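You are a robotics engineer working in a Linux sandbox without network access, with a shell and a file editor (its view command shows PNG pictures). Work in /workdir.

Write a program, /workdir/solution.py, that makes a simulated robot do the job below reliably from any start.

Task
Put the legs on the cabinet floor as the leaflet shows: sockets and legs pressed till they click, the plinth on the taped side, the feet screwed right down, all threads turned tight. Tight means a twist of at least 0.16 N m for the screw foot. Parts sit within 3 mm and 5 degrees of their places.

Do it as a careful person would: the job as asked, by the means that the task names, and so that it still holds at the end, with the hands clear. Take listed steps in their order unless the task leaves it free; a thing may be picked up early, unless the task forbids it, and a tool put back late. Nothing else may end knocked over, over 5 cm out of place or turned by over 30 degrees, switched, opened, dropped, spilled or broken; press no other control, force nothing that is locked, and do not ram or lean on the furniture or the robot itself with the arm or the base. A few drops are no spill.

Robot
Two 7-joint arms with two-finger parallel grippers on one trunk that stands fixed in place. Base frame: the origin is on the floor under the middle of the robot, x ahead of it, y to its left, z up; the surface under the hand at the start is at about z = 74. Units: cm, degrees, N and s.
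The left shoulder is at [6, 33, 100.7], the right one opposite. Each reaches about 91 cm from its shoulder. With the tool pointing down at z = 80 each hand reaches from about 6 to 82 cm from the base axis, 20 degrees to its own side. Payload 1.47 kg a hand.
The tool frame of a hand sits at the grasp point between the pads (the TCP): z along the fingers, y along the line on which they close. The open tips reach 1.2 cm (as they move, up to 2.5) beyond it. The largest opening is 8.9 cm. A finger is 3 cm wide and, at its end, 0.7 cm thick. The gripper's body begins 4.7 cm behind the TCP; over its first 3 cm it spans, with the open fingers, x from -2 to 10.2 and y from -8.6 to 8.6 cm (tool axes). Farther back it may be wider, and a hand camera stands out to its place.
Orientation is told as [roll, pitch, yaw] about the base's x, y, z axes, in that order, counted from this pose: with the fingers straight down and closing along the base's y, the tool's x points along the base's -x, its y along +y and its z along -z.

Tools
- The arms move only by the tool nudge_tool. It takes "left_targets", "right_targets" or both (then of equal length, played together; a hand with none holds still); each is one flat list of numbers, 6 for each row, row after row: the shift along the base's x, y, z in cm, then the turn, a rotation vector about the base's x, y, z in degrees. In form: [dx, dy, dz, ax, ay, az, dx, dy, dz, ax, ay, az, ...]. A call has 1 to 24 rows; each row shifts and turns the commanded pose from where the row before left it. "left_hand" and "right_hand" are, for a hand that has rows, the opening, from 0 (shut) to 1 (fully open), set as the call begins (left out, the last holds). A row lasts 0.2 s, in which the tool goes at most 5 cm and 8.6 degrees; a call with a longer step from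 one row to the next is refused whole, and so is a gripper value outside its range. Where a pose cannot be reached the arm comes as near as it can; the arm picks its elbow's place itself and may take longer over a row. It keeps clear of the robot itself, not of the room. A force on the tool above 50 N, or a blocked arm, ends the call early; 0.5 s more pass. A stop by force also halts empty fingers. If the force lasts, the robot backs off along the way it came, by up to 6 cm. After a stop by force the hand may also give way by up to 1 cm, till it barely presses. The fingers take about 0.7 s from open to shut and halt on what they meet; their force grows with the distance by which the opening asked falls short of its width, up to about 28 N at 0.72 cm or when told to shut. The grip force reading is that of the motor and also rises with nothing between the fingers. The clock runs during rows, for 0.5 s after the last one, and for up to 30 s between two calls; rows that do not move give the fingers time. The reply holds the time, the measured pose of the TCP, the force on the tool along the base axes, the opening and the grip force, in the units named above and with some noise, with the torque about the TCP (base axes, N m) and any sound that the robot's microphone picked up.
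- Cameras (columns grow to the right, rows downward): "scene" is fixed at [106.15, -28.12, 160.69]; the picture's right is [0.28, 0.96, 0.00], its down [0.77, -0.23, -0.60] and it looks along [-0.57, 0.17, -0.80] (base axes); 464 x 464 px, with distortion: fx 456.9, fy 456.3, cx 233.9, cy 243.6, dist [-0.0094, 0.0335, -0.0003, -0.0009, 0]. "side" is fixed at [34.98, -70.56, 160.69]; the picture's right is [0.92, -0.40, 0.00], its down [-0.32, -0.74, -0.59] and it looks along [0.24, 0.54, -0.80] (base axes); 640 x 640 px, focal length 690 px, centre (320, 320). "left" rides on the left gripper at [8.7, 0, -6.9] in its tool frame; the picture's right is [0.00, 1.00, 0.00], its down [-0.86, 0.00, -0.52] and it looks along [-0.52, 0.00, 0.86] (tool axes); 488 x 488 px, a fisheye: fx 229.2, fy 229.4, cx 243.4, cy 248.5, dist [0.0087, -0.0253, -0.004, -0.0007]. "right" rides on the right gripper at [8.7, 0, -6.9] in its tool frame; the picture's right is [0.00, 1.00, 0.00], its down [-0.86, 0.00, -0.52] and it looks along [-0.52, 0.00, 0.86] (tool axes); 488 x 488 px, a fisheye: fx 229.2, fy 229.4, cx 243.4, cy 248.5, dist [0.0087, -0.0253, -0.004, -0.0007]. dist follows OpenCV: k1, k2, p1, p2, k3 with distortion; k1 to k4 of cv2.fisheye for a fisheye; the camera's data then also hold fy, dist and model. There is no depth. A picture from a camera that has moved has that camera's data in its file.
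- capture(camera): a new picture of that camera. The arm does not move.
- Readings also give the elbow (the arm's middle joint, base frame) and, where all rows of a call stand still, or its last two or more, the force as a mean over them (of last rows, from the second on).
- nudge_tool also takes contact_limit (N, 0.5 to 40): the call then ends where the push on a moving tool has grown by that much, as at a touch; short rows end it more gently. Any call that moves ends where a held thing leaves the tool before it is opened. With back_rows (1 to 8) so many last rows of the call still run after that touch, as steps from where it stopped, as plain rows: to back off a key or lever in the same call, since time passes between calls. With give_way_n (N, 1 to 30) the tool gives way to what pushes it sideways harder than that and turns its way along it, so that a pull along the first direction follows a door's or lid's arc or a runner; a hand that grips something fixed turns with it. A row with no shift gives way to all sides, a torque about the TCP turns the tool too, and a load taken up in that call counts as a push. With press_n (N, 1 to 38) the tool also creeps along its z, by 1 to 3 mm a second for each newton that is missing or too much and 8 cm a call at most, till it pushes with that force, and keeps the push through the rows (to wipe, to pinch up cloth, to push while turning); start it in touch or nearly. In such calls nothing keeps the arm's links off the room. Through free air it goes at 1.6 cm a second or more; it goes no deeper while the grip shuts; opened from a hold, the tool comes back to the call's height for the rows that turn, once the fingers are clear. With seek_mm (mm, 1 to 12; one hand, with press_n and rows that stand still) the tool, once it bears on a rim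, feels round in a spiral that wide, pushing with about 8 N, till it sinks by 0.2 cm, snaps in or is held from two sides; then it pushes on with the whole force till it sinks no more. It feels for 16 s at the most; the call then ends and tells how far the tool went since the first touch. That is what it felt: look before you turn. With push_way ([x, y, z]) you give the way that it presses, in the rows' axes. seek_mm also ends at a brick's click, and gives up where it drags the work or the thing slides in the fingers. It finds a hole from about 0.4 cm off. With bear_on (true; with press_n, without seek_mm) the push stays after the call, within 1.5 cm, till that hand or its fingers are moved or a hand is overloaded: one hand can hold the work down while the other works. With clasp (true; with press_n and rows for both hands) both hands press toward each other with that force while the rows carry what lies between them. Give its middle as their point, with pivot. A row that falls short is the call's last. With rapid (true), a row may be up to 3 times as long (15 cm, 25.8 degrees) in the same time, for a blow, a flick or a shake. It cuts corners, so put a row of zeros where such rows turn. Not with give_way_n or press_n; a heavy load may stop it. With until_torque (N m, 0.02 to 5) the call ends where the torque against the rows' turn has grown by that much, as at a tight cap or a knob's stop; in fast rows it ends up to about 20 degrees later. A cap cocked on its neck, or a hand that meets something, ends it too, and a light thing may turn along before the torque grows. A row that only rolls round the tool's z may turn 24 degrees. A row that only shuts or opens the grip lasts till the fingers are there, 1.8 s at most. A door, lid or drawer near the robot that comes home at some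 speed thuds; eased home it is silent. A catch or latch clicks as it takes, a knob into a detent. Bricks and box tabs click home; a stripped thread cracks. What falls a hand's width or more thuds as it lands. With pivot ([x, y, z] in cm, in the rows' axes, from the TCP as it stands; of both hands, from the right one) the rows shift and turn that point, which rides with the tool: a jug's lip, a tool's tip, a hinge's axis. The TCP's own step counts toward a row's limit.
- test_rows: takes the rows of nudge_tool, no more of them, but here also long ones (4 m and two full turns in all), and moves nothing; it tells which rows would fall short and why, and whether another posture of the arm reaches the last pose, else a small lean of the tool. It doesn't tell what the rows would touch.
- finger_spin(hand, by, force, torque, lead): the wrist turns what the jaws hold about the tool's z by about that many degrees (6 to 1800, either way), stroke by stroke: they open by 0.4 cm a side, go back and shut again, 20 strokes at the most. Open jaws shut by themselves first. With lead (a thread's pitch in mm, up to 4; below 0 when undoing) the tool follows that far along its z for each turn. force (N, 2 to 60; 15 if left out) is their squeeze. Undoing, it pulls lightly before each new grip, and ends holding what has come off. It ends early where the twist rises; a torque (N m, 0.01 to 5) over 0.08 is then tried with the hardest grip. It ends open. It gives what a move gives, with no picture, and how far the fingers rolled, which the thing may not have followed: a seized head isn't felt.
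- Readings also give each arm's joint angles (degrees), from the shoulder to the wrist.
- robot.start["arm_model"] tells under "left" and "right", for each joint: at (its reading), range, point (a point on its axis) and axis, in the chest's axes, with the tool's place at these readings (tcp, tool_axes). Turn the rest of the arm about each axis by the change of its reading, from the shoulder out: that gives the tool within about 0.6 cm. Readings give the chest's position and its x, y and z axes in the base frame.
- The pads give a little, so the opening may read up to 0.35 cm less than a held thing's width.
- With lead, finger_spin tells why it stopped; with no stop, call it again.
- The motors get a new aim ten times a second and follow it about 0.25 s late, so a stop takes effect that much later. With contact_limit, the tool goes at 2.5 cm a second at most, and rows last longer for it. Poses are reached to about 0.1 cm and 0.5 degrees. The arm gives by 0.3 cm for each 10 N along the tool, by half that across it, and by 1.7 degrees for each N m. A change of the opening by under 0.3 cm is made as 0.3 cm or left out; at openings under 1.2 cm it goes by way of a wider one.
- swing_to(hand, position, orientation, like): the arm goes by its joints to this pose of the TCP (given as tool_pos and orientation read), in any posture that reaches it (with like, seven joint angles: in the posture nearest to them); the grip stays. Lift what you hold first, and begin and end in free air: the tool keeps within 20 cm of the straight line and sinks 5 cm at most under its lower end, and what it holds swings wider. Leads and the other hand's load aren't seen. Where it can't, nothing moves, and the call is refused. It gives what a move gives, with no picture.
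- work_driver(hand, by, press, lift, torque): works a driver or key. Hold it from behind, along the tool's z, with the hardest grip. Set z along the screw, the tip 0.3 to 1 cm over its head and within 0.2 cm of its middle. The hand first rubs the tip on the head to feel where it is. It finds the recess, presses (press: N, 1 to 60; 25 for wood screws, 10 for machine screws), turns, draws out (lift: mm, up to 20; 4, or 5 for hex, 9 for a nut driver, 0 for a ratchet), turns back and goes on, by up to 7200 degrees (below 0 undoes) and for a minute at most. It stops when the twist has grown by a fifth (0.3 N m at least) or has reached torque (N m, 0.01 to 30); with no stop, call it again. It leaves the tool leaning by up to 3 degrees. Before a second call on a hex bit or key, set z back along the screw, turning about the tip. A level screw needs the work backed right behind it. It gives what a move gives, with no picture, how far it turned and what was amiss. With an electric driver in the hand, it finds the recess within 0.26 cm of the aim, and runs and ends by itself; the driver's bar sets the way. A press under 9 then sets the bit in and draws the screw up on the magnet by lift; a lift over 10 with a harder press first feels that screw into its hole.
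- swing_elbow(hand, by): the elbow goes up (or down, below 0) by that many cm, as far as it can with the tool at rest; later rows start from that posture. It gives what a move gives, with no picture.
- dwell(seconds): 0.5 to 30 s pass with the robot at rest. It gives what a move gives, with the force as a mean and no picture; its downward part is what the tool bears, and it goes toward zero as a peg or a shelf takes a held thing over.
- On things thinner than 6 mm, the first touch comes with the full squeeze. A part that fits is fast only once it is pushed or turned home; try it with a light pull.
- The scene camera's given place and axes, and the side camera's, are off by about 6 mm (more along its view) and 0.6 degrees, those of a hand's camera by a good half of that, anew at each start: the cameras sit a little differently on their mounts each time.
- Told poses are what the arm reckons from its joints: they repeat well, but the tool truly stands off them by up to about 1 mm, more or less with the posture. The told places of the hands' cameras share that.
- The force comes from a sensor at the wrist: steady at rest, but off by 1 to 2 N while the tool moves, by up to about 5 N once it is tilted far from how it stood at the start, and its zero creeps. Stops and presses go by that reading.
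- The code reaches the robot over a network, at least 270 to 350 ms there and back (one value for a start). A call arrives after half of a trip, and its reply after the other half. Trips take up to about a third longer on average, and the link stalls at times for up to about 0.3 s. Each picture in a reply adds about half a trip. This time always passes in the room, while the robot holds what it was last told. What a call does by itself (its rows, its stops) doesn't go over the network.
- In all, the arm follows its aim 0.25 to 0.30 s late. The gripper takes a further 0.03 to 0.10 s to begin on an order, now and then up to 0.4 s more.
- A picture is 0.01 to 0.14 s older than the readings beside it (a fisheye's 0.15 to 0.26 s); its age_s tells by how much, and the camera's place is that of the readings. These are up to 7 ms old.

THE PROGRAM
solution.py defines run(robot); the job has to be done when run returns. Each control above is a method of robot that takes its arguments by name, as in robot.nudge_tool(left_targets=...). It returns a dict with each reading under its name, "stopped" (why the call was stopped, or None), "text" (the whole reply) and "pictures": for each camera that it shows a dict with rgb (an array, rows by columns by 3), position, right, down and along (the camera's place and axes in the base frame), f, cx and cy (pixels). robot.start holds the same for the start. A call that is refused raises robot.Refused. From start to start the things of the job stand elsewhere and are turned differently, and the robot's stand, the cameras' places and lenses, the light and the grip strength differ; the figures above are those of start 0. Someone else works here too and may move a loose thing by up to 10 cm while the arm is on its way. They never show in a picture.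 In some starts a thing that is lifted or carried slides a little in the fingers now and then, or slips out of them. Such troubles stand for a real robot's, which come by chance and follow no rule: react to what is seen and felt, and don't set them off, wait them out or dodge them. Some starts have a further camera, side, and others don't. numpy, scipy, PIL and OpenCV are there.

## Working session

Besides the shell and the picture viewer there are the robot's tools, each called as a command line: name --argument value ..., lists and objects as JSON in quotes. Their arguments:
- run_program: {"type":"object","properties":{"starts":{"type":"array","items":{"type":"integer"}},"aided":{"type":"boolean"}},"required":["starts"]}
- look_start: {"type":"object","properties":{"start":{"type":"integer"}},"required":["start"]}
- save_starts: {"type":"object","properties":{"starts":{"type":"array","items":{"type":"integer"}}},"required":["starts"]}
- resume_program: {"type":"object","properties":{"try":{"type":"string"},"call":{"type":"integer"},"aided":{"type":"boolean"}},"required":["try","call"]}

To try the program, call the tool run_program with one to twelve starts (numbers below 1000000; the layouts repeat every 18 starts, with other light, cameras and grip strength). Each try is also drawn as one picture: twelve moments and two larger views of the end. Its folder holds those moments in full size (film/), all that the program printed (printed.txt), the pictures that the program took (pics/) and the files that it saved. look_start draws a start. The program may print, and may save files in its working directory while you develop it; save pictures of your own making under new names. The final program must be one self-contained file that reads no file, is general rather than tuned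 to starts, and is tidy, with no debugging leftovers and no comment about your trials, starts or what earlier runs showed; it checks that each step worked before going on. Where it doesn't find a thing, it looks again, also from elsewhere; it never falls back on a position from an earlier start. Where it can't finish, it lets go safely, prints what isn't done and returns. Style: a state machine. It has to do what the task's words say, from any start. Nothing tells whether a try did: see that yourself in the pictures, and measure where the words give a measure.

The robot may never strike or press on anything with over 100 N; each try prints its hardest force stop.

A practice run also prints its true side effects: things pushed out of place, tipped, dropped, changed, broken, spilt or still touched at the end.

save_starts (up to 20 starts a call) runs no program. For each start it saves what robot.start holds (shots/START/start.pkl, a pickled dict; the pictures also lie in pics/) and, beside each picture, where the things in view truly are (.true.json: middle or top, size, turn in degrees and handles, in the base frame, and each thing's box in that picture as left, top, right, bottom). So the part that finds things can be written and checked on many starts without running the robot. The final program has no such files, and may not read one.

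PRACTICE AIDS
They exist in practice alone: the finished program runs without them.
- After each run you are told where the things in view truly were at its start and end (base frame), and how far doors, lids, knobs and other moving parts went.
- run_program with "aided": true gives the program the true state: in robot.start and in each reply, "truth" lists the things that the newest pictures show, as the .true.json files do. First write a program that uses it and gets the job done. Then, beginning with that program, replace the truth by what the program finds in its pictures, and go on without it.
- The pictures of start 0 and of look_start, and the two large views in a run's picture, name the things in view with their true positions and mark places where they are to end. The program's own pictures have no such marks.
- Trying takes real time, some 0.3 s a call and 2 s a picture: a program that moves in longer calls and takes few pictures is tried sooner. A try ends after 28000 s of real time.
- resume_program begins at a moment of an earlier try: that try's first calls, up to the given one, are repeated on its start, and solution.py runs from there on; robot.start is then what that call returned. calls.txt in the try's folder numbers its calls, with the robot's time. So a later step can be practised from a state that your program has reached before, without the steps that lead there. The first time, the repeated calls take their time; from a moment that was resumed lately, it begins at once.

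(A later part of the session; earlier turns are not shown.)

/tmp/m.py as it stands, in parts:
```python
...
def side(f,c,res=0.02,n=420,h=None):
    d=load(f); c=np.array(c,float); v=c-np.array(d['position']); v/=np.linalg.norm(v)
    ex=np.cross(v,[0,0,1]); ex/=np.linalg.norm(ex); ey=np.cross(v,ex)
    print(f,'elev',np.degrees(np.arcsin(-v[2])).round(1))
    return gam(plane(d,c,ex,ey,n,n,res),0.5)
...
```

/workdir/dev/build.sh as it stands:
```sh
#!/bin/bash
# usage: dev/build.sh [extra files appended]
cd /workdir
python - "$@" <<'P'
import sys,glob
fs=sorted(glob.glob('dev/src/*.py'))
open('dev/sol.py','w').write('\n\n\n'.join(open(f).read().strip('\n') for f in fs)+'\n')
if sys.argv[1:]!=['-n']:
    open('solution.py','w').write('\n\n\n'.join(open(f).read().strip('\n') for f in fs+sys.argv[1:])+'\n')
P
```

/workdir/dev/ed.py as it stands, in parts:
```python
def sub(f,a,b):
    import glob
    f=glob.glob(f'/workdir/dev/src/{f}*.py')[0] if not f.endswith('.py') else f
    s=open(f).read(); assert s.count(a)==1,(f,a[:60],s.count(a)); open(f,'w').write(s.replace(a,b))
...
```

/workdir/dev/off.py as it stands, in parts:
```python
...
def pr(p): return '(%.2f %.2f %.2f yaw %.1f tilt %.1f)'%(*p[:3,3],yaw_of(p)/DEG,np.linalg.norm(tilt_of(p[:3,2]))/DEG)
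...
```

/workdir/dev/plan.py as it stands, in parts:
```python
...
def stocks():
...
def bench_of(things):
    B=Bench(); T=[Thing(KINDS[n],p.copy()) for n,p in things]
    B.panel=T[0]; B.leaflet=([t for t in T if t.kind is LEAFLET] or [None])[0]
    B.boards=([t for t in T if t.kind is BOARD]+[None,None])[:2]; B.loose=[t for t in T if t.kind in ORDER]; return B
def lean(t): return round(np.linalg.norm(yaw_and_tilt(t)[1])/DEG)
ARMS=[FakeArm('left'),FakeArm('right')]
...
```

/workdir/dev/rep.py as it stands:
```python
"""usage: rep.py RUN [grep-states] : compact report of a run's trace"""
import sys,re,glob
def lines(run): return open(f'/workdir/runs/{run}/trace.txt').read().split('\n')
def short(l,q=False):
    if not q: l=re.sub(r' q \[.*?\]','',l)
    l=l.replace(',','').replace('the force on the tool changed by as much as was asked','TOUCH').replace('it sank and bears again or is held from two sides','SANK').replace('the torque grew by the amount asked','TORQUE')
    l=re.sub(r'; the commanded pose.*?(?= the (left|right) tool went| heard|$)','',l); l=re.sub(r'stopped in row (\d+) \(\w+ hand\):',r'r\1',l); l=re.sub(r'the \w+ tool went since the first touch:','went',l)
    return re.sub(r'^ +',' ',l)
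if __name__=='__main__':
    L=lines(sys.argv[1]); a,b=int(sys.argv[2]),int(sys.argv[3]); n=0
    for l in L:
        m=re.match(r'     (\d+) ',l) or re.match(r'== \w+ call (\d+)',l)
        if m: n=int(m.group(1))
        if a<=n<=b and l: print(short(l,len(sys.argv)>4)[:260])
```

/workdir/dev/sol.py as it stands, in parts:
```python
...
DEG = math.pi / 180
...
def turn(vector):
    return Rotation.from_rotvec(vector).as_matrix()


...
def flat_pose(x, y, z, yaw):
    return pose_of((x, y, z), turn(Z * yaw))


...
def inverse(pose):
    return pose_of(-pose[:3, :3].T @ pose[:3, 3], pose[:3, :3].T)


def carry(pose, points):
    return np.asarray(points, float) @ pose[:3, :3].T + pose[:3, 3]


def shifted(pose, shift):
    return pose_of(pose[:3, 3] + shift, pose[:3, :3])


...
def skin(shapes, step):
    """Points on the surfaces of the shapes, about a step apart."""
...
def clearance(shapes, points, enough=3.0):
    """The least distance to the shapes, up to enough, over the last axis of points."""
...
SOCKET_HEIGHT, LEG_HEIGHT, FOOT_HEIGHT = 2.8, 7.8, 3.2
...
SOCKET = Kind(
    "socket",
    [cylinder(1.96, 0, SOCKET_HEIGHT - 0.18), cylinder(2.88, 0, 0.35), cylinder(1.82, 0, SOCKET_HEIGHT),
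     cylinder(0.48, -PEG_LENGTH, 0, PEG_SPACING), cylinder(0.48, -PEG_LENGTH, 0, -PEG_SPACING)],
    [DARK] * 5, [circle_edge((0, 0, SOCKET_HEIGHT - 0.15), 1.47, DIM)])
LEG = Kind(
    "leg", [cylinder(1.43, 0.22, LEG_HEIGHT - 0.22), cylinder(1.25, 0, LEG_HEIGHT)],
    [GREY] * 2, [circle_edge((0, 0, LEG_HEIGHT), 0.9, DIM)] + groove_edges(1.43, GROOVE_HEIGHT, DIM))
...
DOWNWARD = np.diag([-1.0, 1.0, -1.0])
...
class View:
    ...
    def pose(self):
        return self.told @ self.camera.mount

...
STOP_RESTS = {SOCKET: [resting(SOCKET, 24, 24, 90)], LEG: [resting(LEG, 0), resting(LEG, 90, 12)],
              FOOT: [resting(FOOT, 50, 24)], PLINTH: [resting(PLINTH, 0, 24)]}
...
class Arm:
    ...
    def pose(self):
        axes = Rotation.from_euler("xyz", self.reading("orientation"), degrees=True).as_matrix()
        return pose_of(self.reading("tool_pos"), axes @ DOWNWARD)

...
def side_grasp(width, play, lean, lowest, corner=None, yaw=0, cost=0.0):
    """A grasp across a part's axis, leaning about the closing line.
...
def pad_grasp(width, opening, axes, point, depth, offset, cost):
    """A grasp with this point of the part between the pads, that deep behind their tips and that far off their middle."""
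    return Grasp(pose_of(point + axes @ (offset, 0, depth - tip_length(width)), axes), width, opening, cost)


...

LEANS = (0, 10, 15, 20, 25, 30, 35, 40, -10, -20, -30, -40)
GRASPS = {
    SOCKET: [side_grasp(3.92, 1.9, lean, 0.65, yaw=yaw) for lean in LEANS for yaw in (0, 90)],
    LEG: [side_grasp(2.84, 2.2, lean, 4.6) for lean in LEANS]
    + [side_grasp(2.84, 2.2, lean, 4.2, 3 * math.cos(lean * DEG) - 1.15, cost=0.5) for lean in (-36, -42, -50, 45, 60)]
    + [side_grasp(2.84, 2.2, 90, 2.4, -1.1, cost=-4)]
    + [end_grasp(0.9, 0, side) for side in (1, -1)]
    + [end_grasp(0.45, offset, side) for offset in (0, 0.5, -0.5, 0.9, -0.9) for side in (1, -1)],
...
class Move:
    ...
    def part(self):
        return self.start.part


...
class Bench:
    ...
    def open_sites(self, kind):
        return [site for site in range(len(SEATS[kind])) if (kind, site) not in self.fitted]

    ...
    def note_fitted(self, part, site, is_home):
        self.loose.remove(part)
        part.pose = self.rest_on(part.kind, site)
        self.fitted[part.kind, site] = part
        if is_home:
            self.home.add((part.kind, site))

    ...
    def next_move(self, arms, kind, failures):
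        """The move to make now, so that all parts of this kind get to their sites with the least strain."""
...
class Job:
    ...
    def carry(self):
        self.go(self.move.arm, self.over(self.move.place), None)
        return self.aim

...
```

```bash
cd /workdir/dev; python - <<'E'
from plan import *
S=stocks()
for lay in sorted(S):
    B=bench_of(S[lay])
    for p in B.loose:
        if p.kind is LEG and abs(p.pose[2,2])<0.5:
            print(lay,'leg mid',np.round(p.middle,1),'top dir %.0f'%(math.atan2(p.pose[1,2],p.pose[0,2])/DEG),'board',pr(B.boards[0].pose),'leaflet',pr(B.leaflet.pose), 'panel',pr(B.panel.pose))
E
timeout 500 python plan.py 7 12 15 17
```

```text
0 leg mid [75.  14.6 75.4] top dir -96 board (56.41 14.38 76.40 yaw 0.0 tilt 0.0) leaflet (77.09 -25.91 74.00 yaw 6.5 tilt 0.0) panel (55.02 -15.59 75.81 yaw 86.3 tilt 0.0)
1 leg mid [84.9 21.8 75.4] top dir 94 board (67.55 26.58 76.40 yaw -4.8 tilt 0.0) leaflet (91.72 -4.10 74.00 yaw -8.3 tilt 0.0) panel (64.42 -1.90 75.79 yaw -93.5 tilt 0.0)
2 leg mid [80.7 -1.2 75.4] top dir -105 board (61.56 9.53 76.40 yaw 0.1 tilt 0.0) leaflet (84.06 -16.19 74.00 yaw -5.9 tilt 0.0) panel (62.50 -19.02 75.80 yaw -90.1 tilt 0.0)
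3 leg mid [79.8 12.2 75.4] top dir 103 board (61.52 14.56 76.40 yaw 0.2 tilt 0.0) leaflet (85.31 -13.88 74.00 yaw -1.9 tilt 0.0) panel (62.12 -12.96 75.81 yaw -88.0 tilt 0.0)
4 leg mid [87.7  9.3 75.4] top dir -122 board (66.40 14.38 76.40 yaw 0.1 tilt 0.0) leaflet (89.96 -17.00 74.00 yaw 3.9 tilt 0.0) panel (69.98 -13.10 75.79 yaw -87.9 tilt 0.0)
5 leg mid [82.2 14.8 75.4] top dir 72 board (62.49 14.22 76.40 yaw 0.0 tilt 0.0) leaflet (81.17 -27.02 74.00 yaw -1.7 tilt 0.0) panel (59.63 -13.30 75.80 yaw 6.5 tilt 0.0)
6 leg mid [74.6 12.1 75.4] top dir 84 board (56.45 14.49 76.40 yaw 0.1 tilt 0.0) leaflet (76.79 -15.07 74.00 yaw -0.9 tilt 0.0) panel (55.75 -13.13 75.80 yaw -90.0 tilt 0.0)
7 leg mid [76.3  8.7 75.4] top dir -9 board (56.52 14.39 76.40 yaw 0.0 tilt 0.0) leaflet (79.58 -18.18 74.00 yaw -3.7 tilt 0.0) panel (58.58 -11.95 75.81 yaw -88.7 tilt 0.0)
8 leg mid [73.1 14.9 75.4] top dir -166 board (52.68 11.03 76.40 yaw 2.3 tilt 0.0) leaflet (73.65 -21.21 74.00 yaw 3.1 tilt 0.0) panel (49.26 -19.33 75.80 yaw -84.5 tilt 0.0)
9 leg mid [85.9 17.3 75.4] top dir -88 board (67.56 19.45 76.40 yaw -2.9 tilt 0.0) leaflet (89.71 -5.13 74.00 yaw 2.7 tilt 0.0) panel (64.90 -9.40 75.81 yaw -173.9 tilt 0.0)
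10 leg mid [79.3 11.6 75.4] top dir -94 board (61.50 9.46 76.40 yaw 0.1 tilt 0.0) leaflet (82.94 -25.03 74.00 yaw 2.6 tilt 0.0) panel (58.61 -18.28 75.80 yaw -96.0 tilt 0.0)
12 leg mid [75.3 12.6 75.4] top dir 36 board (56.43 14.49 76.40 yaw 0.0 tilt 0.0) leaflet (80.53 -17.81 74.00 yaw -12.5 tilt 0.0) panel (59.57 -13.30 75.80 yaw -91.7 tilt 0.0)
13 leg mid [74.8 17.4 75.4] top dir 76 board (56.98 24.71 76.40 yaw 0.4 tilt 0.0) leaflet (77.22 -5.69 74.00 yaw 0.3 tilt 0.0) panel (55.73 -2.15 75.80 yaw -0.8 tilt 0.0)
14 leg mid [89.  19.  75.4] top dir 166 board (66.51 24.51 76.40 yaw 0.1 tilt 0.0) leaflet (90.17 -10.57 74.00 yaw -12.7 tilt 0.0) panel (68.64 -3.84 75.79 yaw -90.7 tilt 0.0)
15 leg mid [71.8 15.6 75.4] top dir -60 board (53.55 11.25 76.40 yaw 0.4 tilt 0.0) leaflet (73.75 -29.04 74.00 yaw 2.3 tilt 0.0) panel (49.22 -18.37 75.80 yaw -101.2 tilt 0.0)
16 leg mid [80.   5.5 75.4] top dir 85 board (61.48 9.40 76.40 yaw -0.0 tilt 0.0) leaflet (85.10 -24.48 74.00 yaw -0.2 tilt 0.0) panel (59.97 -18.75 75.80 yaw -87.9 tilt 0.0)
17 leg mid [73.9 10.3 75.4] top dir -89 board (56.40 14.49 76.40 yaw 0.1 tilt 0.0) leaflet (79.12 -19.39 74.00 yaw -3.6 tilt 0.0) panel (56.49 -13.45 75.79 yaw -7.9 tilt 0.0)
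7 l:NONE; stroke290 l0; stroke290 l0; stroke300 l0; stroke300 l0 (44s)
12 l:NONE; stroke290 l0; stroke290 l0; stroke290 l0; stroke300 l0 (46s)
15 l:NONE; stroke290 l0; stroke290 l0; stroke290 l0; stroke290 l10 (49s)
17 l-L c3 l10>0 r20>-15; l0R c9 l54>36 r17>2; f2R c3 l30>20 r20>-2; stroke290 l0; stroke300 l0; stroke290 l0; stroke300 l0 (24s)
```

View /workdir/runs/013_start12/film.png

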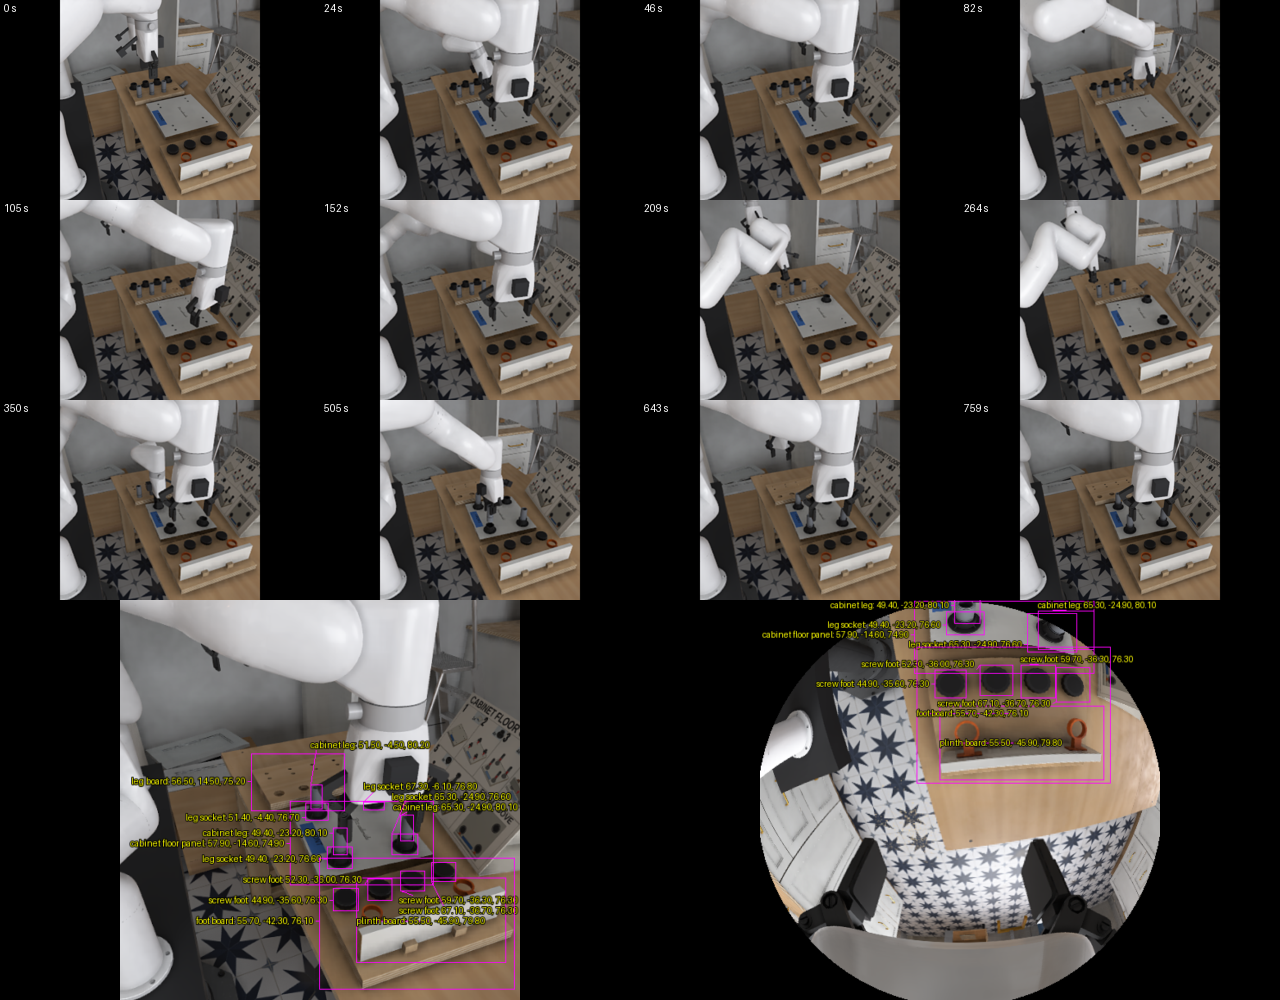

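```bash
cd /workdir/dev; cat ed.py; python - <<'E'
from ed import *
sub('60','''LEANS = (0, 10,''','''def lying_grasp(height, lean, side):
    """A grasp across a lying leg, that far from its lower end, leaning along it."""
    lean *= DEG
    depth = (1.15 - 1.5 * abs(math.sin(lean))) / math.cos(lean)
    return pad_grasp(2.84, 4.7, turn(Y * side * (math.pi / 2 + lean)) @ DOWNWARD, Z * height, depth, 0,
                     2 + 2 * lean ** 2 + 0.4 * abs(height - LEG_HEIGHT / 2))


LEANS = (0, 10,''')
sub('60','''    + [side_grasp(2.84, 2.2, 90, 2.4, -1.1, cost=-4)]
''','''    + [lying_grasp(*choice) for choice in itertools.product((1.8, 3.9, 6.0), (0, 15, -15, 28, -28, 40), (1, -1))]
''')
E
./build.sh -n; cat > x8.py <<'E'
"""planner: lying leg at random yaw behind the board"""
from plan import *
S=stocks(); rng=np.random.default_rng(int(sys.argv[1])); 
for n in range(int(sys.argv[2])):
    lay=rng.choice(sorted(set(S)-{11})); B=bench_of(S[lay])
    for k in (SOCKET,):
        for s,p in enumerate([p for p in B.loose if p.kind is k]): B.note_fitted(p,s,True)
    L=[p for p in B.loose if p.kind is LEG and abs(p.pose[2,2])<0.5][0]
    yaw=rng.uniform(-180,180); y=rng.uniform(-11,4)
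    L.pose=B.boards[0].pose@flat_pose(15,y,-2.4,yaw*DEG)@STOP_RESTS[LEG][1].pose
    L.pose=shifted(L.pose,B.boards[0].pose[:3,0]*(0.8-(carry(inverse(B.boards[0].pose),skin(L.shapes,0.3))[:,0].min()-15)))
    if clearance(B.leaflet.shapes,skin(L.shapes,0.5))<1: continue
    out=[]; t=time.time(); mid=L.middle
    for _ in range(7):
        if not B.open_sites(LEG): break
        m=B.next_move(ARMS,LEG,[])
        if not m: out.append('NONE'); break
        if m.part is L: out.append('%s%s g%d c%.0f l%d>%d'%('-' if m.end.site is None else m.end.site,m.arm.side[0].upper(),GRASPS[LEG].index(m.grasp),m.cost,lean(m.pick),lean(m.place)))
        if m.end.site is None: m.part.pose=m.end.part.pose
        else: B.note_fitted(m.part,m.end.site,True)
        if L not in B.loose: break
    print(lay,np.round(mid[:2]),'%.0f'%yaw,'; '.join(out),'(%.0fs)'%(time.time()-t),flush=True)
E
(timeout 400 python x8.py 1 40 > v/x8a.txt &) ; timeout 500 python plan.py 7 12 15 8 14; sleep 100; cat v/x8a.txt
```

```text
def sub(f,a,b):
    import glob
    f=glob.glob(f'/workdir/dev/src/{f}*.py')[0] if not f.endswith('.py') else f
    s=open(f).read(); assert s.count(a)==1,(f,a[:60],s.count(a)); open(f,'w').write(s.replace(a,b))
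def between(f,a,z,b):
    """replace from the start of a up to (not including) z"""
    import glob
    f=glob.glob(f'/workdir/dev/src/{f}*.py')[0] if not f.endswith('.py') else f
    s=open(f).read(); assert s.count(a)==1,(f,a[:60],s.count(a)); i=s.index(a); j=s.index(z,i+1) if z else len(s); open(f,'w').write(s[:i]+b+s[j:])
8 [73.  5.] 162 -L g38 c7 l28>28; 0L g12 c9 l54>36 (15s)
15 [72.  7.] 118 -L g63 c5 l10>0; 1R g13 c9 l48>42 (13s)
7 [76.  4.] 18 -L g31 c6 l15>15; 1R g13 c10 l48>42 (13s)
15 [73.  5.] 14 -L g31 c4 l15>15; 1R g12 c9 l54>36 (15s)
2 [81.  5.] -132 NONE (35s)Traceback (most recent call last):
  File "/workdir/dev/plan.py", line 40, in <module>
    S=stocks()
  File "/workdir/dev/plan.py", line 7, in stocks
    f='/workdir/dev/v/stocks.pkl'; S=pickle.load(open(f,'rb')) if os.path.exists(f) else {}
                                     ~~~~~~~~~~~^^^^^^^^^^^^^^
EOFError: Ran out of input
```

```bash
cd /workdir/dev; python rep.py 013_start17 335 372 q | cut -c1-230 | head -70; python rep.py 013_start17 440 476 q | cut -c1-230 | head -50
```

```text
 337 600.4 r nudge 8  [54.84 -26.46 88.34] [0.0 -0.1 173.6] F [0.3 0.1 -1.7] T [-0.02 0.04 0.02] w 1.48 q [-33 13 42 119 -11 52 22] 
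== aim call 337 clock 600.4
 338 601.7 r dwell 0 seconds=0.5 [54.84 -26.51 88.34] [0.0 -0.1 173.6] F [0.4 0.0 -1.7] T [-0.01 0.05 0.02] w 1.48 q [-33 13 42 119 -11 52 22] 
 view 35
 fit plinth 0.62 (54.81 -26.47 82.18 y-6.4 t0.1) moved [-0.02  0.04  0.02] [-0. -0. -0.] err [-0.17  0.12 -0.02] true yaw -6.0 tilt 0
 fit plinth 0.47 (54.75 -26.52 81.72 y-6.4 t0.1) moved [-0.08 -0.01  0.01] [-0. -0. -0.] err [-0.23  0.06 -0.48] true yaw -6.0 tilt 0
 fit plinth 0.52 (54.72 -26.54 81.34 y-6.4 t0.1) moved [-0.11 -0.03  0.03] [-0. -0. -0.] err [-0.26  0.05 -0.86] true yaw -6.0 tilt 0
 fit plinth 0.36 (54.75 -26.46 80.92 y-6.4 t0.1) moved [-0.08  0.04  0.01] [-0. -0. -0.] err [-0.24  0.12 -1.28] true yaw -6.0 tilt 0
 fit panel 0.77 (56.13 -14.60 75.79 y-6.0 t0.0) moved [-0.02  0.03  0.  ] [0.  0.  0.1] err [-0.07  0.1  -0.01] true yaw -6.0 tilt 0
== insert call 339 clock 601.7
 340 604.4 r nudge 4  [54.82 -26.52 87.07] [0.0 -0.1 173.6] F [0.7 0.1 -2.0] T [-0.01 0.1 0.01] w 1.48 q [-32 15 42 120 -13 50 23] 
 341 605.7 r nudge 2  [54.81 -26.53 87.53] [0.0 -0.1 173.6] F [0.3 0.1 -2.1] T [-0.02 0.05 0.02] w 1.48 q [-32 14 42 120 -12 51 23] 
 342 610.8 r nudge 21 contact=3 [54.85 -26.62 84.84] [-0.1 0.0 173.8] F [0.5 0.4 -1.7] T [-0.03 0.09 0.04] w 1.48 q [-31 17 40 121 -15 47 24] 
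 343 614.6 r nudge 17 contact=7 [54.85 -26.51 81.94] [-0.1 0.0 173.8] F [0.3 0.2 -1.6] T [-0.02 0.05 0.02] w 1.48 q [-29 21 38 122 -18 43 27] r15 TOUCH
== push_home call 343 clock 614.6
 344 616.1 r nudge 3  [54.87 -26.55 81.93] [-0.1 0.0 173.8] F [-0.7 -0.6 5.1] T [-0.01 0.22 0.04] w 1.48 q [-29 21 38 122 -18 43 27] 
 345 617.5 r nudge 3  [54.87 -26.56 81.92] [-0.1 0.1 173.8] F [-2.0 0.3 9.2] T [0.07 0.43 0.04] w 1.48 q [-29 21 38 122 -18 43 27] 
 346 619.0 r nudge 3  [54.84 -26.66 81.93] [-0.1 0.1 173.9] F [-0.9 0.5 4.4] T [-0.05 0.27 0.09] w 1.48 q [-29 21 38 122 -18 43 26] 
 347 620.7 r nudge 3 right_h=0.46 [54.84 -26.67 81.93] [-0.1 0.2 173.9] F [0.8 0.4 0.4] T [-0.06 0.12 0.02] w 4.15 q [-29 20 38 122 -18 43 27] 
 348 622.2 r nudge 3  [54.76 -26.64 86.85] [-0.1 0.1 173.8] F [0.4 -0.1 -0.1] T [0.01 0.07 0.01] w 4.15 q [-31 14 40 120 -12 49 22] 
== choose call 348 clock 622.2
 move foot right cost 3.0 site 2 (40.58 -36.16 74.61 y-173.3 t50.0) [37.86 -36.48 77.35 y-173 l30] [47.84 -4.97 87.40 y-146 l20] 2.5s
== pick call 348 clock 622.2
 351 627.5 r nudge 7 right_h=0.72 [37.84 -36.54 87.48] [-0.1 30.4 -173.4] F [0.2 0.1 0.1] T [-0.04 0.04 0.01] w 6.35 q [-11 -38 12 177 46 15 -49] 
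 352 628.8 r dwell 0 seconds=0.5 [37.88 -36.53 87.47] [-0.1 30.2 -173.5] F [0.5 0.0 0.3] T [-0.04 0.09 0.02] w 6.35 q [-12 -38 12 177 46 15 -49] 
 view 36
 fit foot 0.81 (40.44 -36.18 74.61 y-173.2 t50.0) moved [-0.14 -0.02  0.  ] [-0.  -0.   0.2] err [-0.17  0.07  0.04] true yaw 23.0 tilt 50
 354 631.1 r nudge 2  [37.68 -36.63 82.29] [0.0 30.1 -173.3] F [0.6 0.1 -0.4] T [-0.04 0.03 0.01] w 6.35 q [41 -24 -35 174 69 -13 -74] 
 355 635.6 r nudge 13 contact=5 [37.71 -36.54 77.27] [-0.1 30.2 -173.3] F [0.3 0.1 0.3] T [-0.06 0.05 0.03] w 6.35 q [90 -55 -92 172 56 -52 -84] 
 357 637.8 r nudge 3 right_h=0.0 [37.71 -36.56 77.29] [-0.1 30.2 -173.3] F [0.4 0.2 0.2] T [-0.08 0.07 0.01] w 4.67 q [90 -55 -92 172 56 -52 -84] 
 358 639.6 r nudge 5  [37.7 -36.52 78.69] [0.0 30.2 -173.3] F [0.3 0.4 -0.5] T [-0.08 0.01 0.0] w 4.67 q [86 -53 -85 172 63 -50 -87] 
 359 641.1 r nudge 3  [37.68 -36.54 82.3] [0.0 30.1 -173.3] F [0.2 0.0 -0.7] T [-0.04 -0.02 0.02] w 4.67 q [80 -54 -71 169 80 -48 -97] 
== carry call 359 clock 641.1
 360 test right hand would fall short: row 12 13 (row 12: joint 1 6 at its end (1 is at the shoulder); short by 3.3 cm and 6.0 degrees; another posture of the arm reaches the last pose)
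 361 test right hand would fall short: row 12 13 (row 12: joint 1 6 at its end (1 is at the shoulder); short by 3.3 cm and 6.0 degrees; another posture of the arm reaches the last pose)
 TROUBLE the right arm cannot get there
 SETBACK the right arm cannot get there
== recover call 361 clock 641.1
== put_back call 361 clock 641.1
 362 643.7 r nudge 5  [37.71 -36.55 83.75] [0.0 30.2 -173.3] F [0.2 0.1 -0.3] T [-0.05 0.01 0.02] w 4.67 q [78 -54 -67 167 86 -49 -102] 
 365 645.6 r nudge 2  [37.71 -36.54 82.36] [0.0 30.2 -172.9] F [0.3 0.2 -0.1] T [-0.05 0.05 0.01] w 4.67 q [79 -53 -71 168 81 -47 -98] 
 366 649.8 r nudge 24 contact=2.5 [37.74 -36.47 77.29] [-0.1 30.2 -172.9] F [-0.1 0.3 0.5] T [-0.06 0.0 0.01] w 4.67 q [89 -53 -92 172 56 -50 -84] r17 TOUCH
 367 651.4 r nudge 3 right_h=0.72 [37.75 -36.48 77.29] [-0.1 30.2 -172.9] F [0.0 0.1 -0.1] T [-0.05 -0.01 0.02] w 6.4 q [89 -53 -92 172 56 -50 -84] 
 368 652.9 r nudge 3  [37.7 -36.47 82.34] [-0.1 29.9 -173.0] F [0.2 0.0 -0.2] T [-0.03 0.03 0.02] w 6.4 q [79 -51 -70 168 81 -45 -98] 
== survey call 368 clock 652.9
 369 test right hand would fall short: row 14 15 16 17 18 19 20 (row 14: joint 6 7 at its end (1 is at the shoulder); short by 0.8 cm and 3.0 degrees; another posture of the arm reaches the last pose)
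 370 659.9 r nudge 22  [46.01 -30.03 104.04] [0.1 -0.4 -85.6] F [0.2 0.4 0.2] T [-0.06 0.02 0.03] w 6.4 q [-14 -16 17 121 4 75 -94] 
 371 661.4 r swing 0  [46.04 -30.02 104.07] [0.3 0.2 -85.6] F [0.2 0.1 0.4] T [-0.02 0.04 0.02] w 6.4 q [-41 -20 38 120 13 76 -102] 
 442 749.5 l nudge 9 left_ha=1.0 [48.13 15.36 97.02] [-0.2 -0.3 37.3] F [-0.1 0.9 0.3] T [-0.12 -0.03 0.0] w 8.85 q [-6 -3 28 120 1 63 -121] 
 443 750.8 l dwell 0 seconds=0.5 [48.13 15.37 97.03] [-0.1 -0.2 37.5] F [-0.1 0.9 0.5] T [-0.12 -0.04 0.0] w 8.85 q [-6 -3 28 119 1 63 -121] 
 view 50
== take_stock call 444 clock 750.8
 stock 9.4s missing []
 panel (56.18 -14.67 75.79 y-6.1 t0.0)
 socket (66.52 -7.22 75.79 y-6.1 t0.0)
 socket (47.62 -5.22 75.79 y-6.1 t0.0)
 socket (45.94 -21.13 75.79 y-6.1 t0.0)
 socket (64.83 -23.13 75.79 y-6.1 t0.0)
 leg (45.94 -21.13 76.19 y-6.1 t0.0)
 leg (66.52 -7.22 76.19 y-6.1 t0.0)
 leg (47.62 -5.22 76.19 y-6.1 t0.0)
 leg (64.83 -23.13 76.19 y-6.1 t0.0)
 plinth (54.91 -26.56 75.79 y-6.1 t0.0)
 leaflet (79.13 -19.41 74.00 y-3.5 t0.0)
 board (56.40 14.49 76.40 y0.1 t0.0)
 board (56.45 -42.41 76.40 y0.2 t0.0)
 foot (60.13 -36.19 74.70 y0.0 t0.0)
 foot (67.52 -36.17 74.70 y0.0 t0.0)
 foot (52.74 -36.22 74.70 y0.0 t0.0)
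 foot (40.65 -36.06 74.61 y-171.3 t50.0)
== choose call 444 clock 750.8
 move foot right cost 3.1 site 0 (40.65 -36.06 74.61 y-171.3 t50.0) [37.37 -36.50 77.83 y-163 l30] [46.26 -21.05 88.15 y-166 l20] 5.4s
== pick call 444 clock 750.8
 447 771.8 l nudge 12 left_ha=1.0 [44.0 46.97 103.02] [-0.2 0.0 100.2] F [-0.3 0.3 0.5] T [-0.06 -0.04 -0.01] w 8.85 q [-28 -14 7 122 2 73 -102] 
 448 773.1 l swing 0  [44.04 46.98 103.05] [-0.2 0.1 100.2] F [-0.2 0.8 0.5] T [-0.11 -0.04 0.0] w 8.85 q [-39 -15 17 121 5 73 -104] 
 451 778.1 r nudge 17 right_h=0.72 [37.34 -36.57 87.49] [8.4 29.6 -160.9] F [0.0 0.3 0.0] T [-0.07 0.01 0.0] w 6.4 q [-23 -42 29 176 62 21 -68] 
 452 779.4 r dwell 0 seconds=0.5 [37.39 -36.53 87.53] [8.5 29.6 -160.8] F [-0.2 0.1 0.3] T [-0.05 0.0 0.03] w 6.4 q [-23 -42 29 176 62 20 -68] 
 view 51
 fit foot 0.83 (40.45 -36.17 74.61 y-173.0 t50.0) moved [-0.2  -0.11  0.  ] [-0.   0.  -1.6] err [-0.17 -0.02  0.04] true yaw 24.0 tilt 50
 454 781.8 r nudge 2  [37.2 -36.53 82.84] [8.5 29.6 -162.2] F [-0.2 -0.2 0.5] T [-0.01 0.03 0.05] w 6.4 q [-3 -19 14 168 107 -1 -111] 
 455 785.3 r nudge 13 contact=5 [37.27 -36.53 77.95] [8.4 29.6 -162.2] F [0.3 -0.2 0.1] T [-0.01 0.05 0.05] w 6.4 q [-41 -6 42 160 148 7 -161] 
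 457 787.3 r nudge 3 right_h=0.0 [37.25 -36.54 77.95] [8.4 29.6 -162.2] F [0.0 -0.1 0.0] T [-0.01 0.0 0.04] w 4.8 q [-41 -6 42 160 148 7 -161] 
 458 789.2 r nudge 5  [37.28 -36.5 79.33] [8.4 29.6 -162.2] F [0.1 0.1 0.2] T [-0.03 0.03 0.02] w 4.8 q [-33 -10 37 162 138 6 -147] 
 459 790.7 r nudge 3  [37.25 -36.54 82.9] [8.5 29.6 -162.2] F [0.3 0.7 -0.2] T [-0.09 0.01 -0.03] w 4.8 q [-2 -19 13 168 107 -1 -112] 
== carry call 459 clock 790.7
 462 794.8 r nudge 10  [46.31 -21.15 93.15] [0.0 -20.2 -166.3] F [0.2 -0.4 0.2] T [0.11 0.01 0.03] w 4.8 q [166 -54 -118 75 144 -95 -148] 
== aim call 462 clock 794.8
 463 796.2 r dwell 0 seconds=0.5 [46.3 -21.06 93.27] [-0.1 -20.0 -166.2] F [0.3 0.0 0.1] T [0.04 0.03 0.04] w 4.8 q [165 -54 -118 75 144 -95 -148] 
 view 52
 fit foot 0.81 (45.95 -21.13 88.67 y-176.2 t0.1) moved [-0.02  0.    0.  ] [-0.  0.  0.] err [0.15 0.06 0.17] true yaw 15.0 tilt 1
 fit foot 0.05 (45.99 -21.11 88.20 y-176.2 t0.1) moved [ 0.02  0.02 -0.02] [-0.  0.  0.] err [ 0.19  0.09 -0.3 ] true yaw 15.0 tilt 1
 fit foot 0.11 (45.98 -21.14 87.81 y-176.2 t0.1) moved [ 0.01 -0.01 -0.  ] [ 0. -0. -0.] err [ 0.18  0.05 -0.69] true yaw 15.0 tilt 1
 fit foot 0.14 (46.03 -21.11 87.37 y-176.2 t0.1) moved [ 0.06  0.02 -0.04] [ 0. -0. -0.] err [ 0.23  0.08 -1.13] true yaw 15.0 tilt 1
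 fit panel 0.78 (56.20 -14.71 75.79 y-6.0 t0.0) moved [ 0.03 -0.04  0.  ] [0.  0.  0.1] err [ 0.   -0.01 -0.01] true yaw -6.0 tilt 0
== insert call 464 clock 796.2
 465 799.0 r nudge 4  [46.35 -21.18 89.66] [-0.1 -20.1 -166.1] F [0.1 -0.1 0.2] T [0.05 -0.01 0.04] w 4.8 q [165 -55 -120 78 143 -91 -148] 
 466 801.4 r nudge 10 contact=6 [46.44 -21.04 88.29] [-0.2 -20.0 -166.1] F [0.5 0.1 1.6] T [0.15 -0.03 0.02] w 4.8 q [165 -57 -120 78 142 -90 -148] r8 TOUCH
== push_home call 466 clock 801.4
```

```bash
cd /workdir/dev; python rep.py 013_start17 466 474 q | cut -c1-420 | head -30; cat v/x8a.txt; grep -n "blocked" ../runs/013_start2/trace.txt | cut -c1-60
```

```text
 466 801.4 r nudge 10 contact=6 [46.44 -21.04 88.29] [-0.2 -20.0 -166.1] F [0.5 0.1 1.6] T [0.15 -0.03 0.02] w 4.8 q [165 -57 -120 78 142 -90 -148] r8 TOUCH
== push_home call 466 clock 801.4
 467 803.0 r nudge 3 right_h=0.72 [46.44 -21.14 88.3] [-0.2 -20.0 -166.1] F [0.6 -0.2 0.6] T [0.08 0.06 0.03] w 6.35 q [165 -57 -120 78 142 -90 -148] 
 468 804.5 r nudge 3  [46.34 -21.11 93.32] [-0.2 -20.0 -166.1] F [0.1 -0.3 0.1] T [0.08 0.03 0.02] w 6.35 q [166 -53 -119 74 145 -95 -149] 
== choose call 468 clock 804.5
 move foot right cost 3.1 site 0 (45.98 -21.18 83.54 y-6.0 t0.0) [37.15 -36.52 77.83 y-165 l30] [46.32 -21.10 88.15 y-166 l20] 0.0s
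== reach_foot call 468 clock 804.5
 469 test right hand would fall short: row 7 8 9 10 11 12 13 14 15 16 17 18 19 20 21 22 23 (row 7: joint 6 7 at its end (1 is at the shoulder); short by 0.1 cm and 5.0 degrees; another posture of the arm reaches the last pose)
 470 806.7 r nudge 23  [46.25 -21.22 97.0] [-0.3 -19.6 -166.1] F [0.6 -0.1 1.0] T [0.06 0.04 0.04] w 6.35 q [175 -43 -140 70 160 -95 -161]  right hand out of reach approached as far as the arm can: row 2 (row 2: joint 1 6 at its end (1 is at the shoulder); sho
 TROUBLE the right arm stopped: out of reach
 SETBACK the right arm stopped: out of reach
== recover call 470 clock 806.7
 471 808.4 r nudge 3 right_h=0.85 [46.29 -21.17 96.96] [-0.3 -19.7 -166.1] F [0.7 -0.1 0.5] T [0.05 0.08 0.03] w 7.55 q [175 -44 -140 69 160 -95 -161] 
 472 809.5 r nudge 1  [46.14 -21.22 97.37] [-0.3 -19.6 -166.1] F [0.1 -0.1 0.3] T [0.05 0.02 0.04] w 7.55 q [175 -43 -140 70 160 -95 -161]  right hand out of reach approached as far as the arm can: row 1 (row 1: joint 1 6 at its end (1 is at the shoulder); sho
 TROUBLE the right arm stopped: out of reach
 SETBACK the right arm stopped: out of reach
== recover call 472 clock 809.5
 473 811.2 r nudge 3 right_h=0.99 [46.15 -21.22 97.35] [0.0 -19.2 -166.2] F [0.4 -0.1 0.5] T [0.05 0.04 0.04] w 8.75 q [175 -43 -139 70 160 -95 -161] 
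 474 812.2 r nudge 1  [46.03 -21.22 97.83] [0.0 -19.2 -166.2] F [0.0 -0.3 0.3] T [0.07 0.01 0.04] w 8.75 q [175 -42 -139 70 160 -95 -160]  right hand out of reach approached as far as the arm can: row 1 (row 1: joint 1 6 at its end (1 is at the shoulder); shor
 TROUBLE the right arm stopped: out of reach
 SETBACK the right arm stopped: out of reach
== recover call 474 clock 812.2
8 [73.  5.] 162 -L g38 c7 l28>28; 0L g12 c9 l54>36 (15s)
15 [72.  7.] 118 -L g63 c5 l10>0; 1R g13 c9 l48>42 (13s)
7 [76.  4.] 18 -L g31 c6 l15>15; 1R g13 c10 l48>42 (13s)
15 [73.  5.] 14 -L g31 c4 l15>15; 1R g12 c9 l54>36 (15s)
2 [81.  5.] -132 NONE (35s)
7 [75.  7.] -107 -L g55 c4 l10>10; 1R g13 c9 l48>42 (11s)
0 [74. 11.] -79 -L g57 c4 l10>10; 2R g13 c9 l48>42 (13s)
1012:     985 1979.9 l nudge 13 left_ha=1.0 [44.43, 45.38, 1
1013:     988 1983.2 l nudge 2 left_ha=1.0 [44.07, 45.88, 10
1092:     1058 2099.8 l nudge 21 left_ha=1.0 [45.88, 35.91, 
```

```bash
cd /workdir/dev; python rep.py 013_start2 385 396 | cut -c1-200; echo; python rep.py 013_start2 940 1060 q | grep -v "^ fit\|dwell\|^ view" | cut -c1-200 | tail -62
```

```text
 385 676.1 r nudge 1  [63.05 -54.44 87.55] [0.2 0.0 -169.5] F [1.7 0.8 -0.3] T [-0.11 0.26 0.01] w 4.07 
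 386 679.6 r nudge 13 contact=5 [63.05 -54.4 82.54] [0.2 0.0 -169.5] F [1.6 0.4 0.1] T [-0.06 0.25 0.02] w 4.07 
 388 682.0 r nudge 3 right_h=0.0 [63.06 -54.37 82.55] [0.1 0.0 -169.5] F [1.8 1.7 -0.1] T [-0.05 0.33 0.0] w 1.47 
 389 683.9 r nudge 5  [63.03 -54.37 83.98] [0.2 0.1 -169.5] F [1.5 1.0 -2.0] T [-0.07 0.21 0.03] w 1.47 
 390 685.5 r nudge 4  [62.98 -54.4 88.91] [0.1 0.0 -169.5] F [1.7 0.4 -2.6] T [-0.05 0.25 0.0] w 1.47 
== carry call 390 clock 685.5
 393 688.2 r nudge 16  [51.44 -40.53 88.96] [0.3 0.3 151.2] F [1.9 0.1 0.1] T [-0.01 0.26 0.01] w 0.0 r7 the held thing left the tool
 TROUBLE the right arm stopped: r7 the held thing left the tool
 SETBACK the right arm stopped: r7 the held thing left the tool
== recover call 393 clock 688.2
 394 689.9 r nudge 3 right_h=0.14 [51.44 -40.49 88.96] [0.2 0.2 151.2] F [1.8 0.4 -0.3] T [-0.05 0.25 0.01] w 1.2 
 395 691.4 r nudge 3  [51.4 -40.59 93.0] [0.2 0.2 151.2] F [1.7 0.5 -0.5] T [-0.07 0.25 0.01] w 1.2 
== survey call 395 clock 691.4

 940 1922.7 l nudge 3  [63.15 0.04 95.02] [0.1 0.0 40.1] F [0.6 1.0 -0.3] T [-0.15 0.09 -0.02] w 8.88 q [-1 59 69 58 -53 91 -89] 
 945 1929.2 l nudge 16 left_ha=1.0 [54.5 -11.84 93.04] [-0.2 19.9 137.4] F [0.6 1.0 -0.2] T [-0.16 0.06 -0.12] w 8.88 q [-5 44 64 93 -52 52 30] 
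 SETBACK a leg is not on its site
== survey call 947 clock 1930.5
 950 1938.9 l nudge 15 left_ha=1.0 [54.6 -11.67 91.04] [0.0 -0.3 47.5] F [0.5 1.2 -0.4] T [-0.18 0.07 -0.02] w 8.88 q [9 60 68 63 -54 86 -67] 
 955 1945.2 l nudge 15 left_ha=1.0 [54.64 -11.63 91.01] [0.0 25.0 137.4] F [0.8 0.9 -0.8] T [-0.17 0.04 -0.13] w 8.88 q [-8 44 64 99 -59 43 35] 
 960 1952.3 l nudge 19 left_ha=1.0 [54.63 -11.65 90.95] [-0.3 0.0 -102.6] F [0.7 1.3 -0.5] T [-0.2 0.1 -0.02] w 8.88 q [19 49 41 65 -30 77 134] 
 965 1957.2 l nudge 8 left_ha=1.0 [54.44 9.11 97.01] [-0.1 -0.4 -86.4] F [0.7 1.0 -0.5] T [-0.16 0.09 -0.02] w 8.88 q [-14 18 46 100 -14 68 129] 
 970 1961.9 l nudge 7 left_ha=1.0 [68.47 11.79 97.0] [0.1 -0.5 -138.6] F [0.8 0.7 -0.4] T [-0.11 0.13 -0.02] w 8.88 q [-3 49 45 55 -31 86 73] 
 975 1968.5 l nudge 16 left_ha=1.0 [68.49 11.8 97.08] [0.1 0.0 101.2] F [0.6 1.1 -0.6] T [-0.18 0.1 -0.02] w 8.88 q [-9 54 61 54 -45 91 -42] 
 980 1973.6 l nudge 9 left_ha=1.0 [54.41 11.14 97.02] [-0.2 -0.3 35.5] F [0.8 1.2 -0.7] T [-0.18 0.12 -0.02] w 8.88 q [-40 46 88 99 -46 82 -89] 
 985 1979.9 l nudge 13 left_ha=1.0 [44.43 45.38 102.98] [-0.1 -0.1 97.5] F [0.7 1.0 -0.3] T [-0.15 0.1 -0.02] w 8.88 q [-110 51 118 118 -43 91 -63] r13 the arm was blocked (forearm on something outsid
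 988 1983.2 l nudge 2 left_ha=1.0 [44.07 45.88 102.83] [0.2 -0.8 98.7] F [0.9 1.0 -0.3] T [-0.15 0.14 -0.02] w 8.88 q [-113 47 118 119 -41 89 -64] r2 the arm was blocked (forearm on something outside)
 991 1985.0 l nudge 2 left_ha=1.0 [44.02 46.98 102.98] [0.2 -0.3 100.2] F [0.9 1.0 -0.3] T [-0.15 0.13 -0.02] w 8.88 q [-113 48 118 118 -41 90 -64]  hardest press of base trunk or arm so far: 53 N sto
 992 1988.3 l swing 0  [43.98 47.0 102.99] [0.1 -0.1 100.2] F [0.5 1.2 -0.4] T [-0.17 0.06 -0.02] w 8.88 q [-40 -15 18 121 5 73 -104]  hardest press of base trunk or arm so far: 53 N stops so far: 2
 995 1994.7 r nudge 24 right_h=1.0 [62.54 -18.88 103.02] [0.2 0.0 74.0] F [0.2 1.7 0.3] T [-0.27 0.0 0.02] w 8.88 q [-12 25 34 78 -14 81 128]  hardest press of base trunk or arm so far: 53 N stops so 
 996 1996.5 r nudge 4  [62.42 -18.85 90.98] [0.2 0.0 74.3] F [0.6 1.7 0.0] T [-0.26 0.07 0.03] w 8.88 q [-14 28 34 94 -17 63 131]  hardest press of base trunk or arm so far: 53 N stops so far: 2
 1001 2002.0 r nudge 11 right_h=1.0 [54.43 -46.87 97.06] [0.0 -0.2 44.0] F [0.3 1.7 0.3] T [-0.26 0.04 0.01] w 8.88 q [-34 7 18 109 -2 65 122]  hardest press of base trunk or arm so far: 53 N stops so
 1006 2007.1 r nudge 8 right_h=1.0 [70.15 -48.76 97.0] [-0.1 -0.1 106.2] F [0.6 1.2 -0.3] T [-0.21 0.07 0.02] w 8.88 q [-28 44 27 56 -18 83 68]  hardest press of base trunk or arm so far: 53 N stops s
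 1011 2013.8 r nudge 16 right_h=1.0 [70.12 -48.8 96.99] [0.0 0.0 -133.9] F [0.8 1.5 -0.1] T [-0.23 0.11 0.03] w 8.88 q [-37 49 46 55 -33 87 -46]  hardest press of base trunk or arm so far: 53 N stops 
 1016 2018.6 r nudge 7 right_h=1.0 [54.44 -48.9 96.99] [0.1 -0.2 -78.3] F [0.8 1.4 0.0] T [-0.23 0.11 0.02] w 8.88 q [-85 23 76 107 -25 69 -102]  hardest press of base trunk or arm so far: 53 N stops 
== take_stock call 1018 clock 2019.9
 stock 5.4s missing []
 panel (62.45 -18.84 75.80 y-94.1 t0.0)
 socket (70.25 -28.93 75.80 y-94.1 t0.0)
 socket (71.62 -9.98 75.80 y-94.1 t0.0)
 socket (55.66 -8.83 75.80 y-94.1 t0.0)
 socket (54.29 -27.78 75.80 y-94.1 t0.0)
 leg (54.29 -27.78 76.20 y-94.1 t0.0)
 leg (71.62 -9.98 76.20 y-94.1 t0.0)
 leg (70.25 -28.93 76.20 y-94.1 t0.0)
 leg (55.66 -8.83 76.20 y-94.1 t0.0)
 plinth (50.53 -17.99 75.80 y-94.1 t0.0)
 foot (54.29 -27.78 82.35 y-94.1 t0.0)
 foot (70.25 -28.93 82.35 y-94.1 t0.0)
 foot (55.66 -8.83 82.35 y-94.1 t0.0)
 foot (71.62 -9.98 82.35 y-94.1 t0.0)
 leaflet (84.06 -16.21 74.00 y-5.9 t0.0)
 board (61.57 9.52 76.40 y0.1 t0.0)
 board (61.93 -48.05 76.40 y10.6 t0.0)
== choose call 1018 clock 2019.9
 move foot right cost 1.5 site 2 (71.62 -9.98 82.35 y-94.1 t0.0) [49.68 -43.98 79.16 y170 l10] [71.34 -10.06 88.03 y-164 l10] 0.0s
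== inspect call 1018 clock 2019.9
 1021 2037.1 r nudge 24 right_h=1.0 [56.26 -36.39 97.01] [0.0 0.1 91.5] F [1.0 1.8 -0.3] T [-0.27 0.13 0.02] w 8.88 q [-52 10 51 109 -8 65 91]  hardest press of base trunk or arm so far: 53 N stops so
 1022 2038.7 r nudge 4  [56.52 -34.81 95.08] [0.0 0.0 67.8] F [1.3 1.9 0.0] T [-0.3 0.18 0.03] w 8.88 q [-46 11 47 110 -9 62 117]  hardest press of base trunk or arm so far: 53 N stops so far: 2
 1027 2046.9 r nudge 24 right_h=1.0 [66.83 -34.85 94.96] [-0.1 0.0 -103.1] F [1.2 2.1 0.0] T [-0.33 0.16 0.02] w 8.88 q [-45 48 68 79 -44 82 -55]  hardest press of base trunk or arm so far: 53 N stops
 1028 2048.6 r nudge 4  [68.51 -34.8 95.0] [-0.1 0.1 -71.6] F [1.1 1.6 -0.3] T [-0.27 0.16 0.02] w 8.88 q [-42 53 71 73 -49 86 -86]  hardest press of base trunk or arm so far: 53 N stops so far: 2
 1033 2055.3 r nudge 16 right_h=1.0 [62.46 -18.9 92.96] [0.0 20.0 -165.8] F [0.8 1.7 -0.4] T [-0.26 0.08 -0.05] w 8.88 q [-48 27 68 114 -40 40 27]  hardest press of base trunk or arm so far: 53 N stop
 1038 2061.4 r nudge 14 right_h=1.0 [43.98 -47.01 103.09] [0.2 0.2 -100.2] F [0.9 2.1 0.3] T [-0.32 0.14 0.02] w 8.88 q [-110 54 118 118 -45 93 -61]  hardest press of base trunk or arm so far: 53 N st
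 1039 2064.7 r swing 0  [44.0 -46.99 103.02] [-0.1 0.0 -100.3] F [1.4 1.7 -0.2] T [-0.26 0.2 0.02] w 8.88 q [-40 -15 18 121 5 73 -104]  hardest press of base trunk or arm so far: 53 N stops so far: 2
 1042 2070.9 l nudge 23 left_ha=1.0 [56.46 -2.86 95.04] [-0.2 0.2 -105.7] F [1.0 1.1 -0.3] T [-0.16 0.15 -0.02] w 8.88 q [6 38 43 77 -26 76 124]  hardest press of base trunk or arm so far: 53 N stops 
 1047 2079.2 l nudge 24 left_ha=1.0 [62.51 -0.18 95.05] [-0.1 0.3 63.8] F [1.0 1.5 -0.8] T [-0.21 0.13 -0.05] w 8.88 q [-2 57 68 60 -51 90 -64]  hardest press of base trunk or arm so far: 53 N stops s
 1048 2080.6 l nudge 3  [63.27 0.1 95.01] [-0.1 0.4 40.3] F [0.6 0.7 -0.2] T [-0.13 0.08 -0.01] w 8.88 q [-1 59 69 57 -53 91 -89]  hardest press of base trunk or arm so far: 53 N stops so far: 2
 1053 2087.3 l nudge 16 left_ha=1.0 [54.58 -11.66 93.06] [0.1 20.1 137.3] F [0.7 1.0 0.2] T [-0.14 0.08 -0.12] w 8.88 q [-6 43 64 93 -51 52 29]  hardest press of base trunk or arm so far: 53 N stops s
== finish call 1055 clock 2088.6
 1058 2099.8 l nudge 21 left_ha=1.0 [45.88 35.91 103.07] [-2.0 3.8 106.6] F [1.1 -0.2 -0.4] T [-0.02 0.12 -0.03] w 8.88 q [-96 58 121 121 -46 91 -38] r20 the arm was blocked (forearm on something outs
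```

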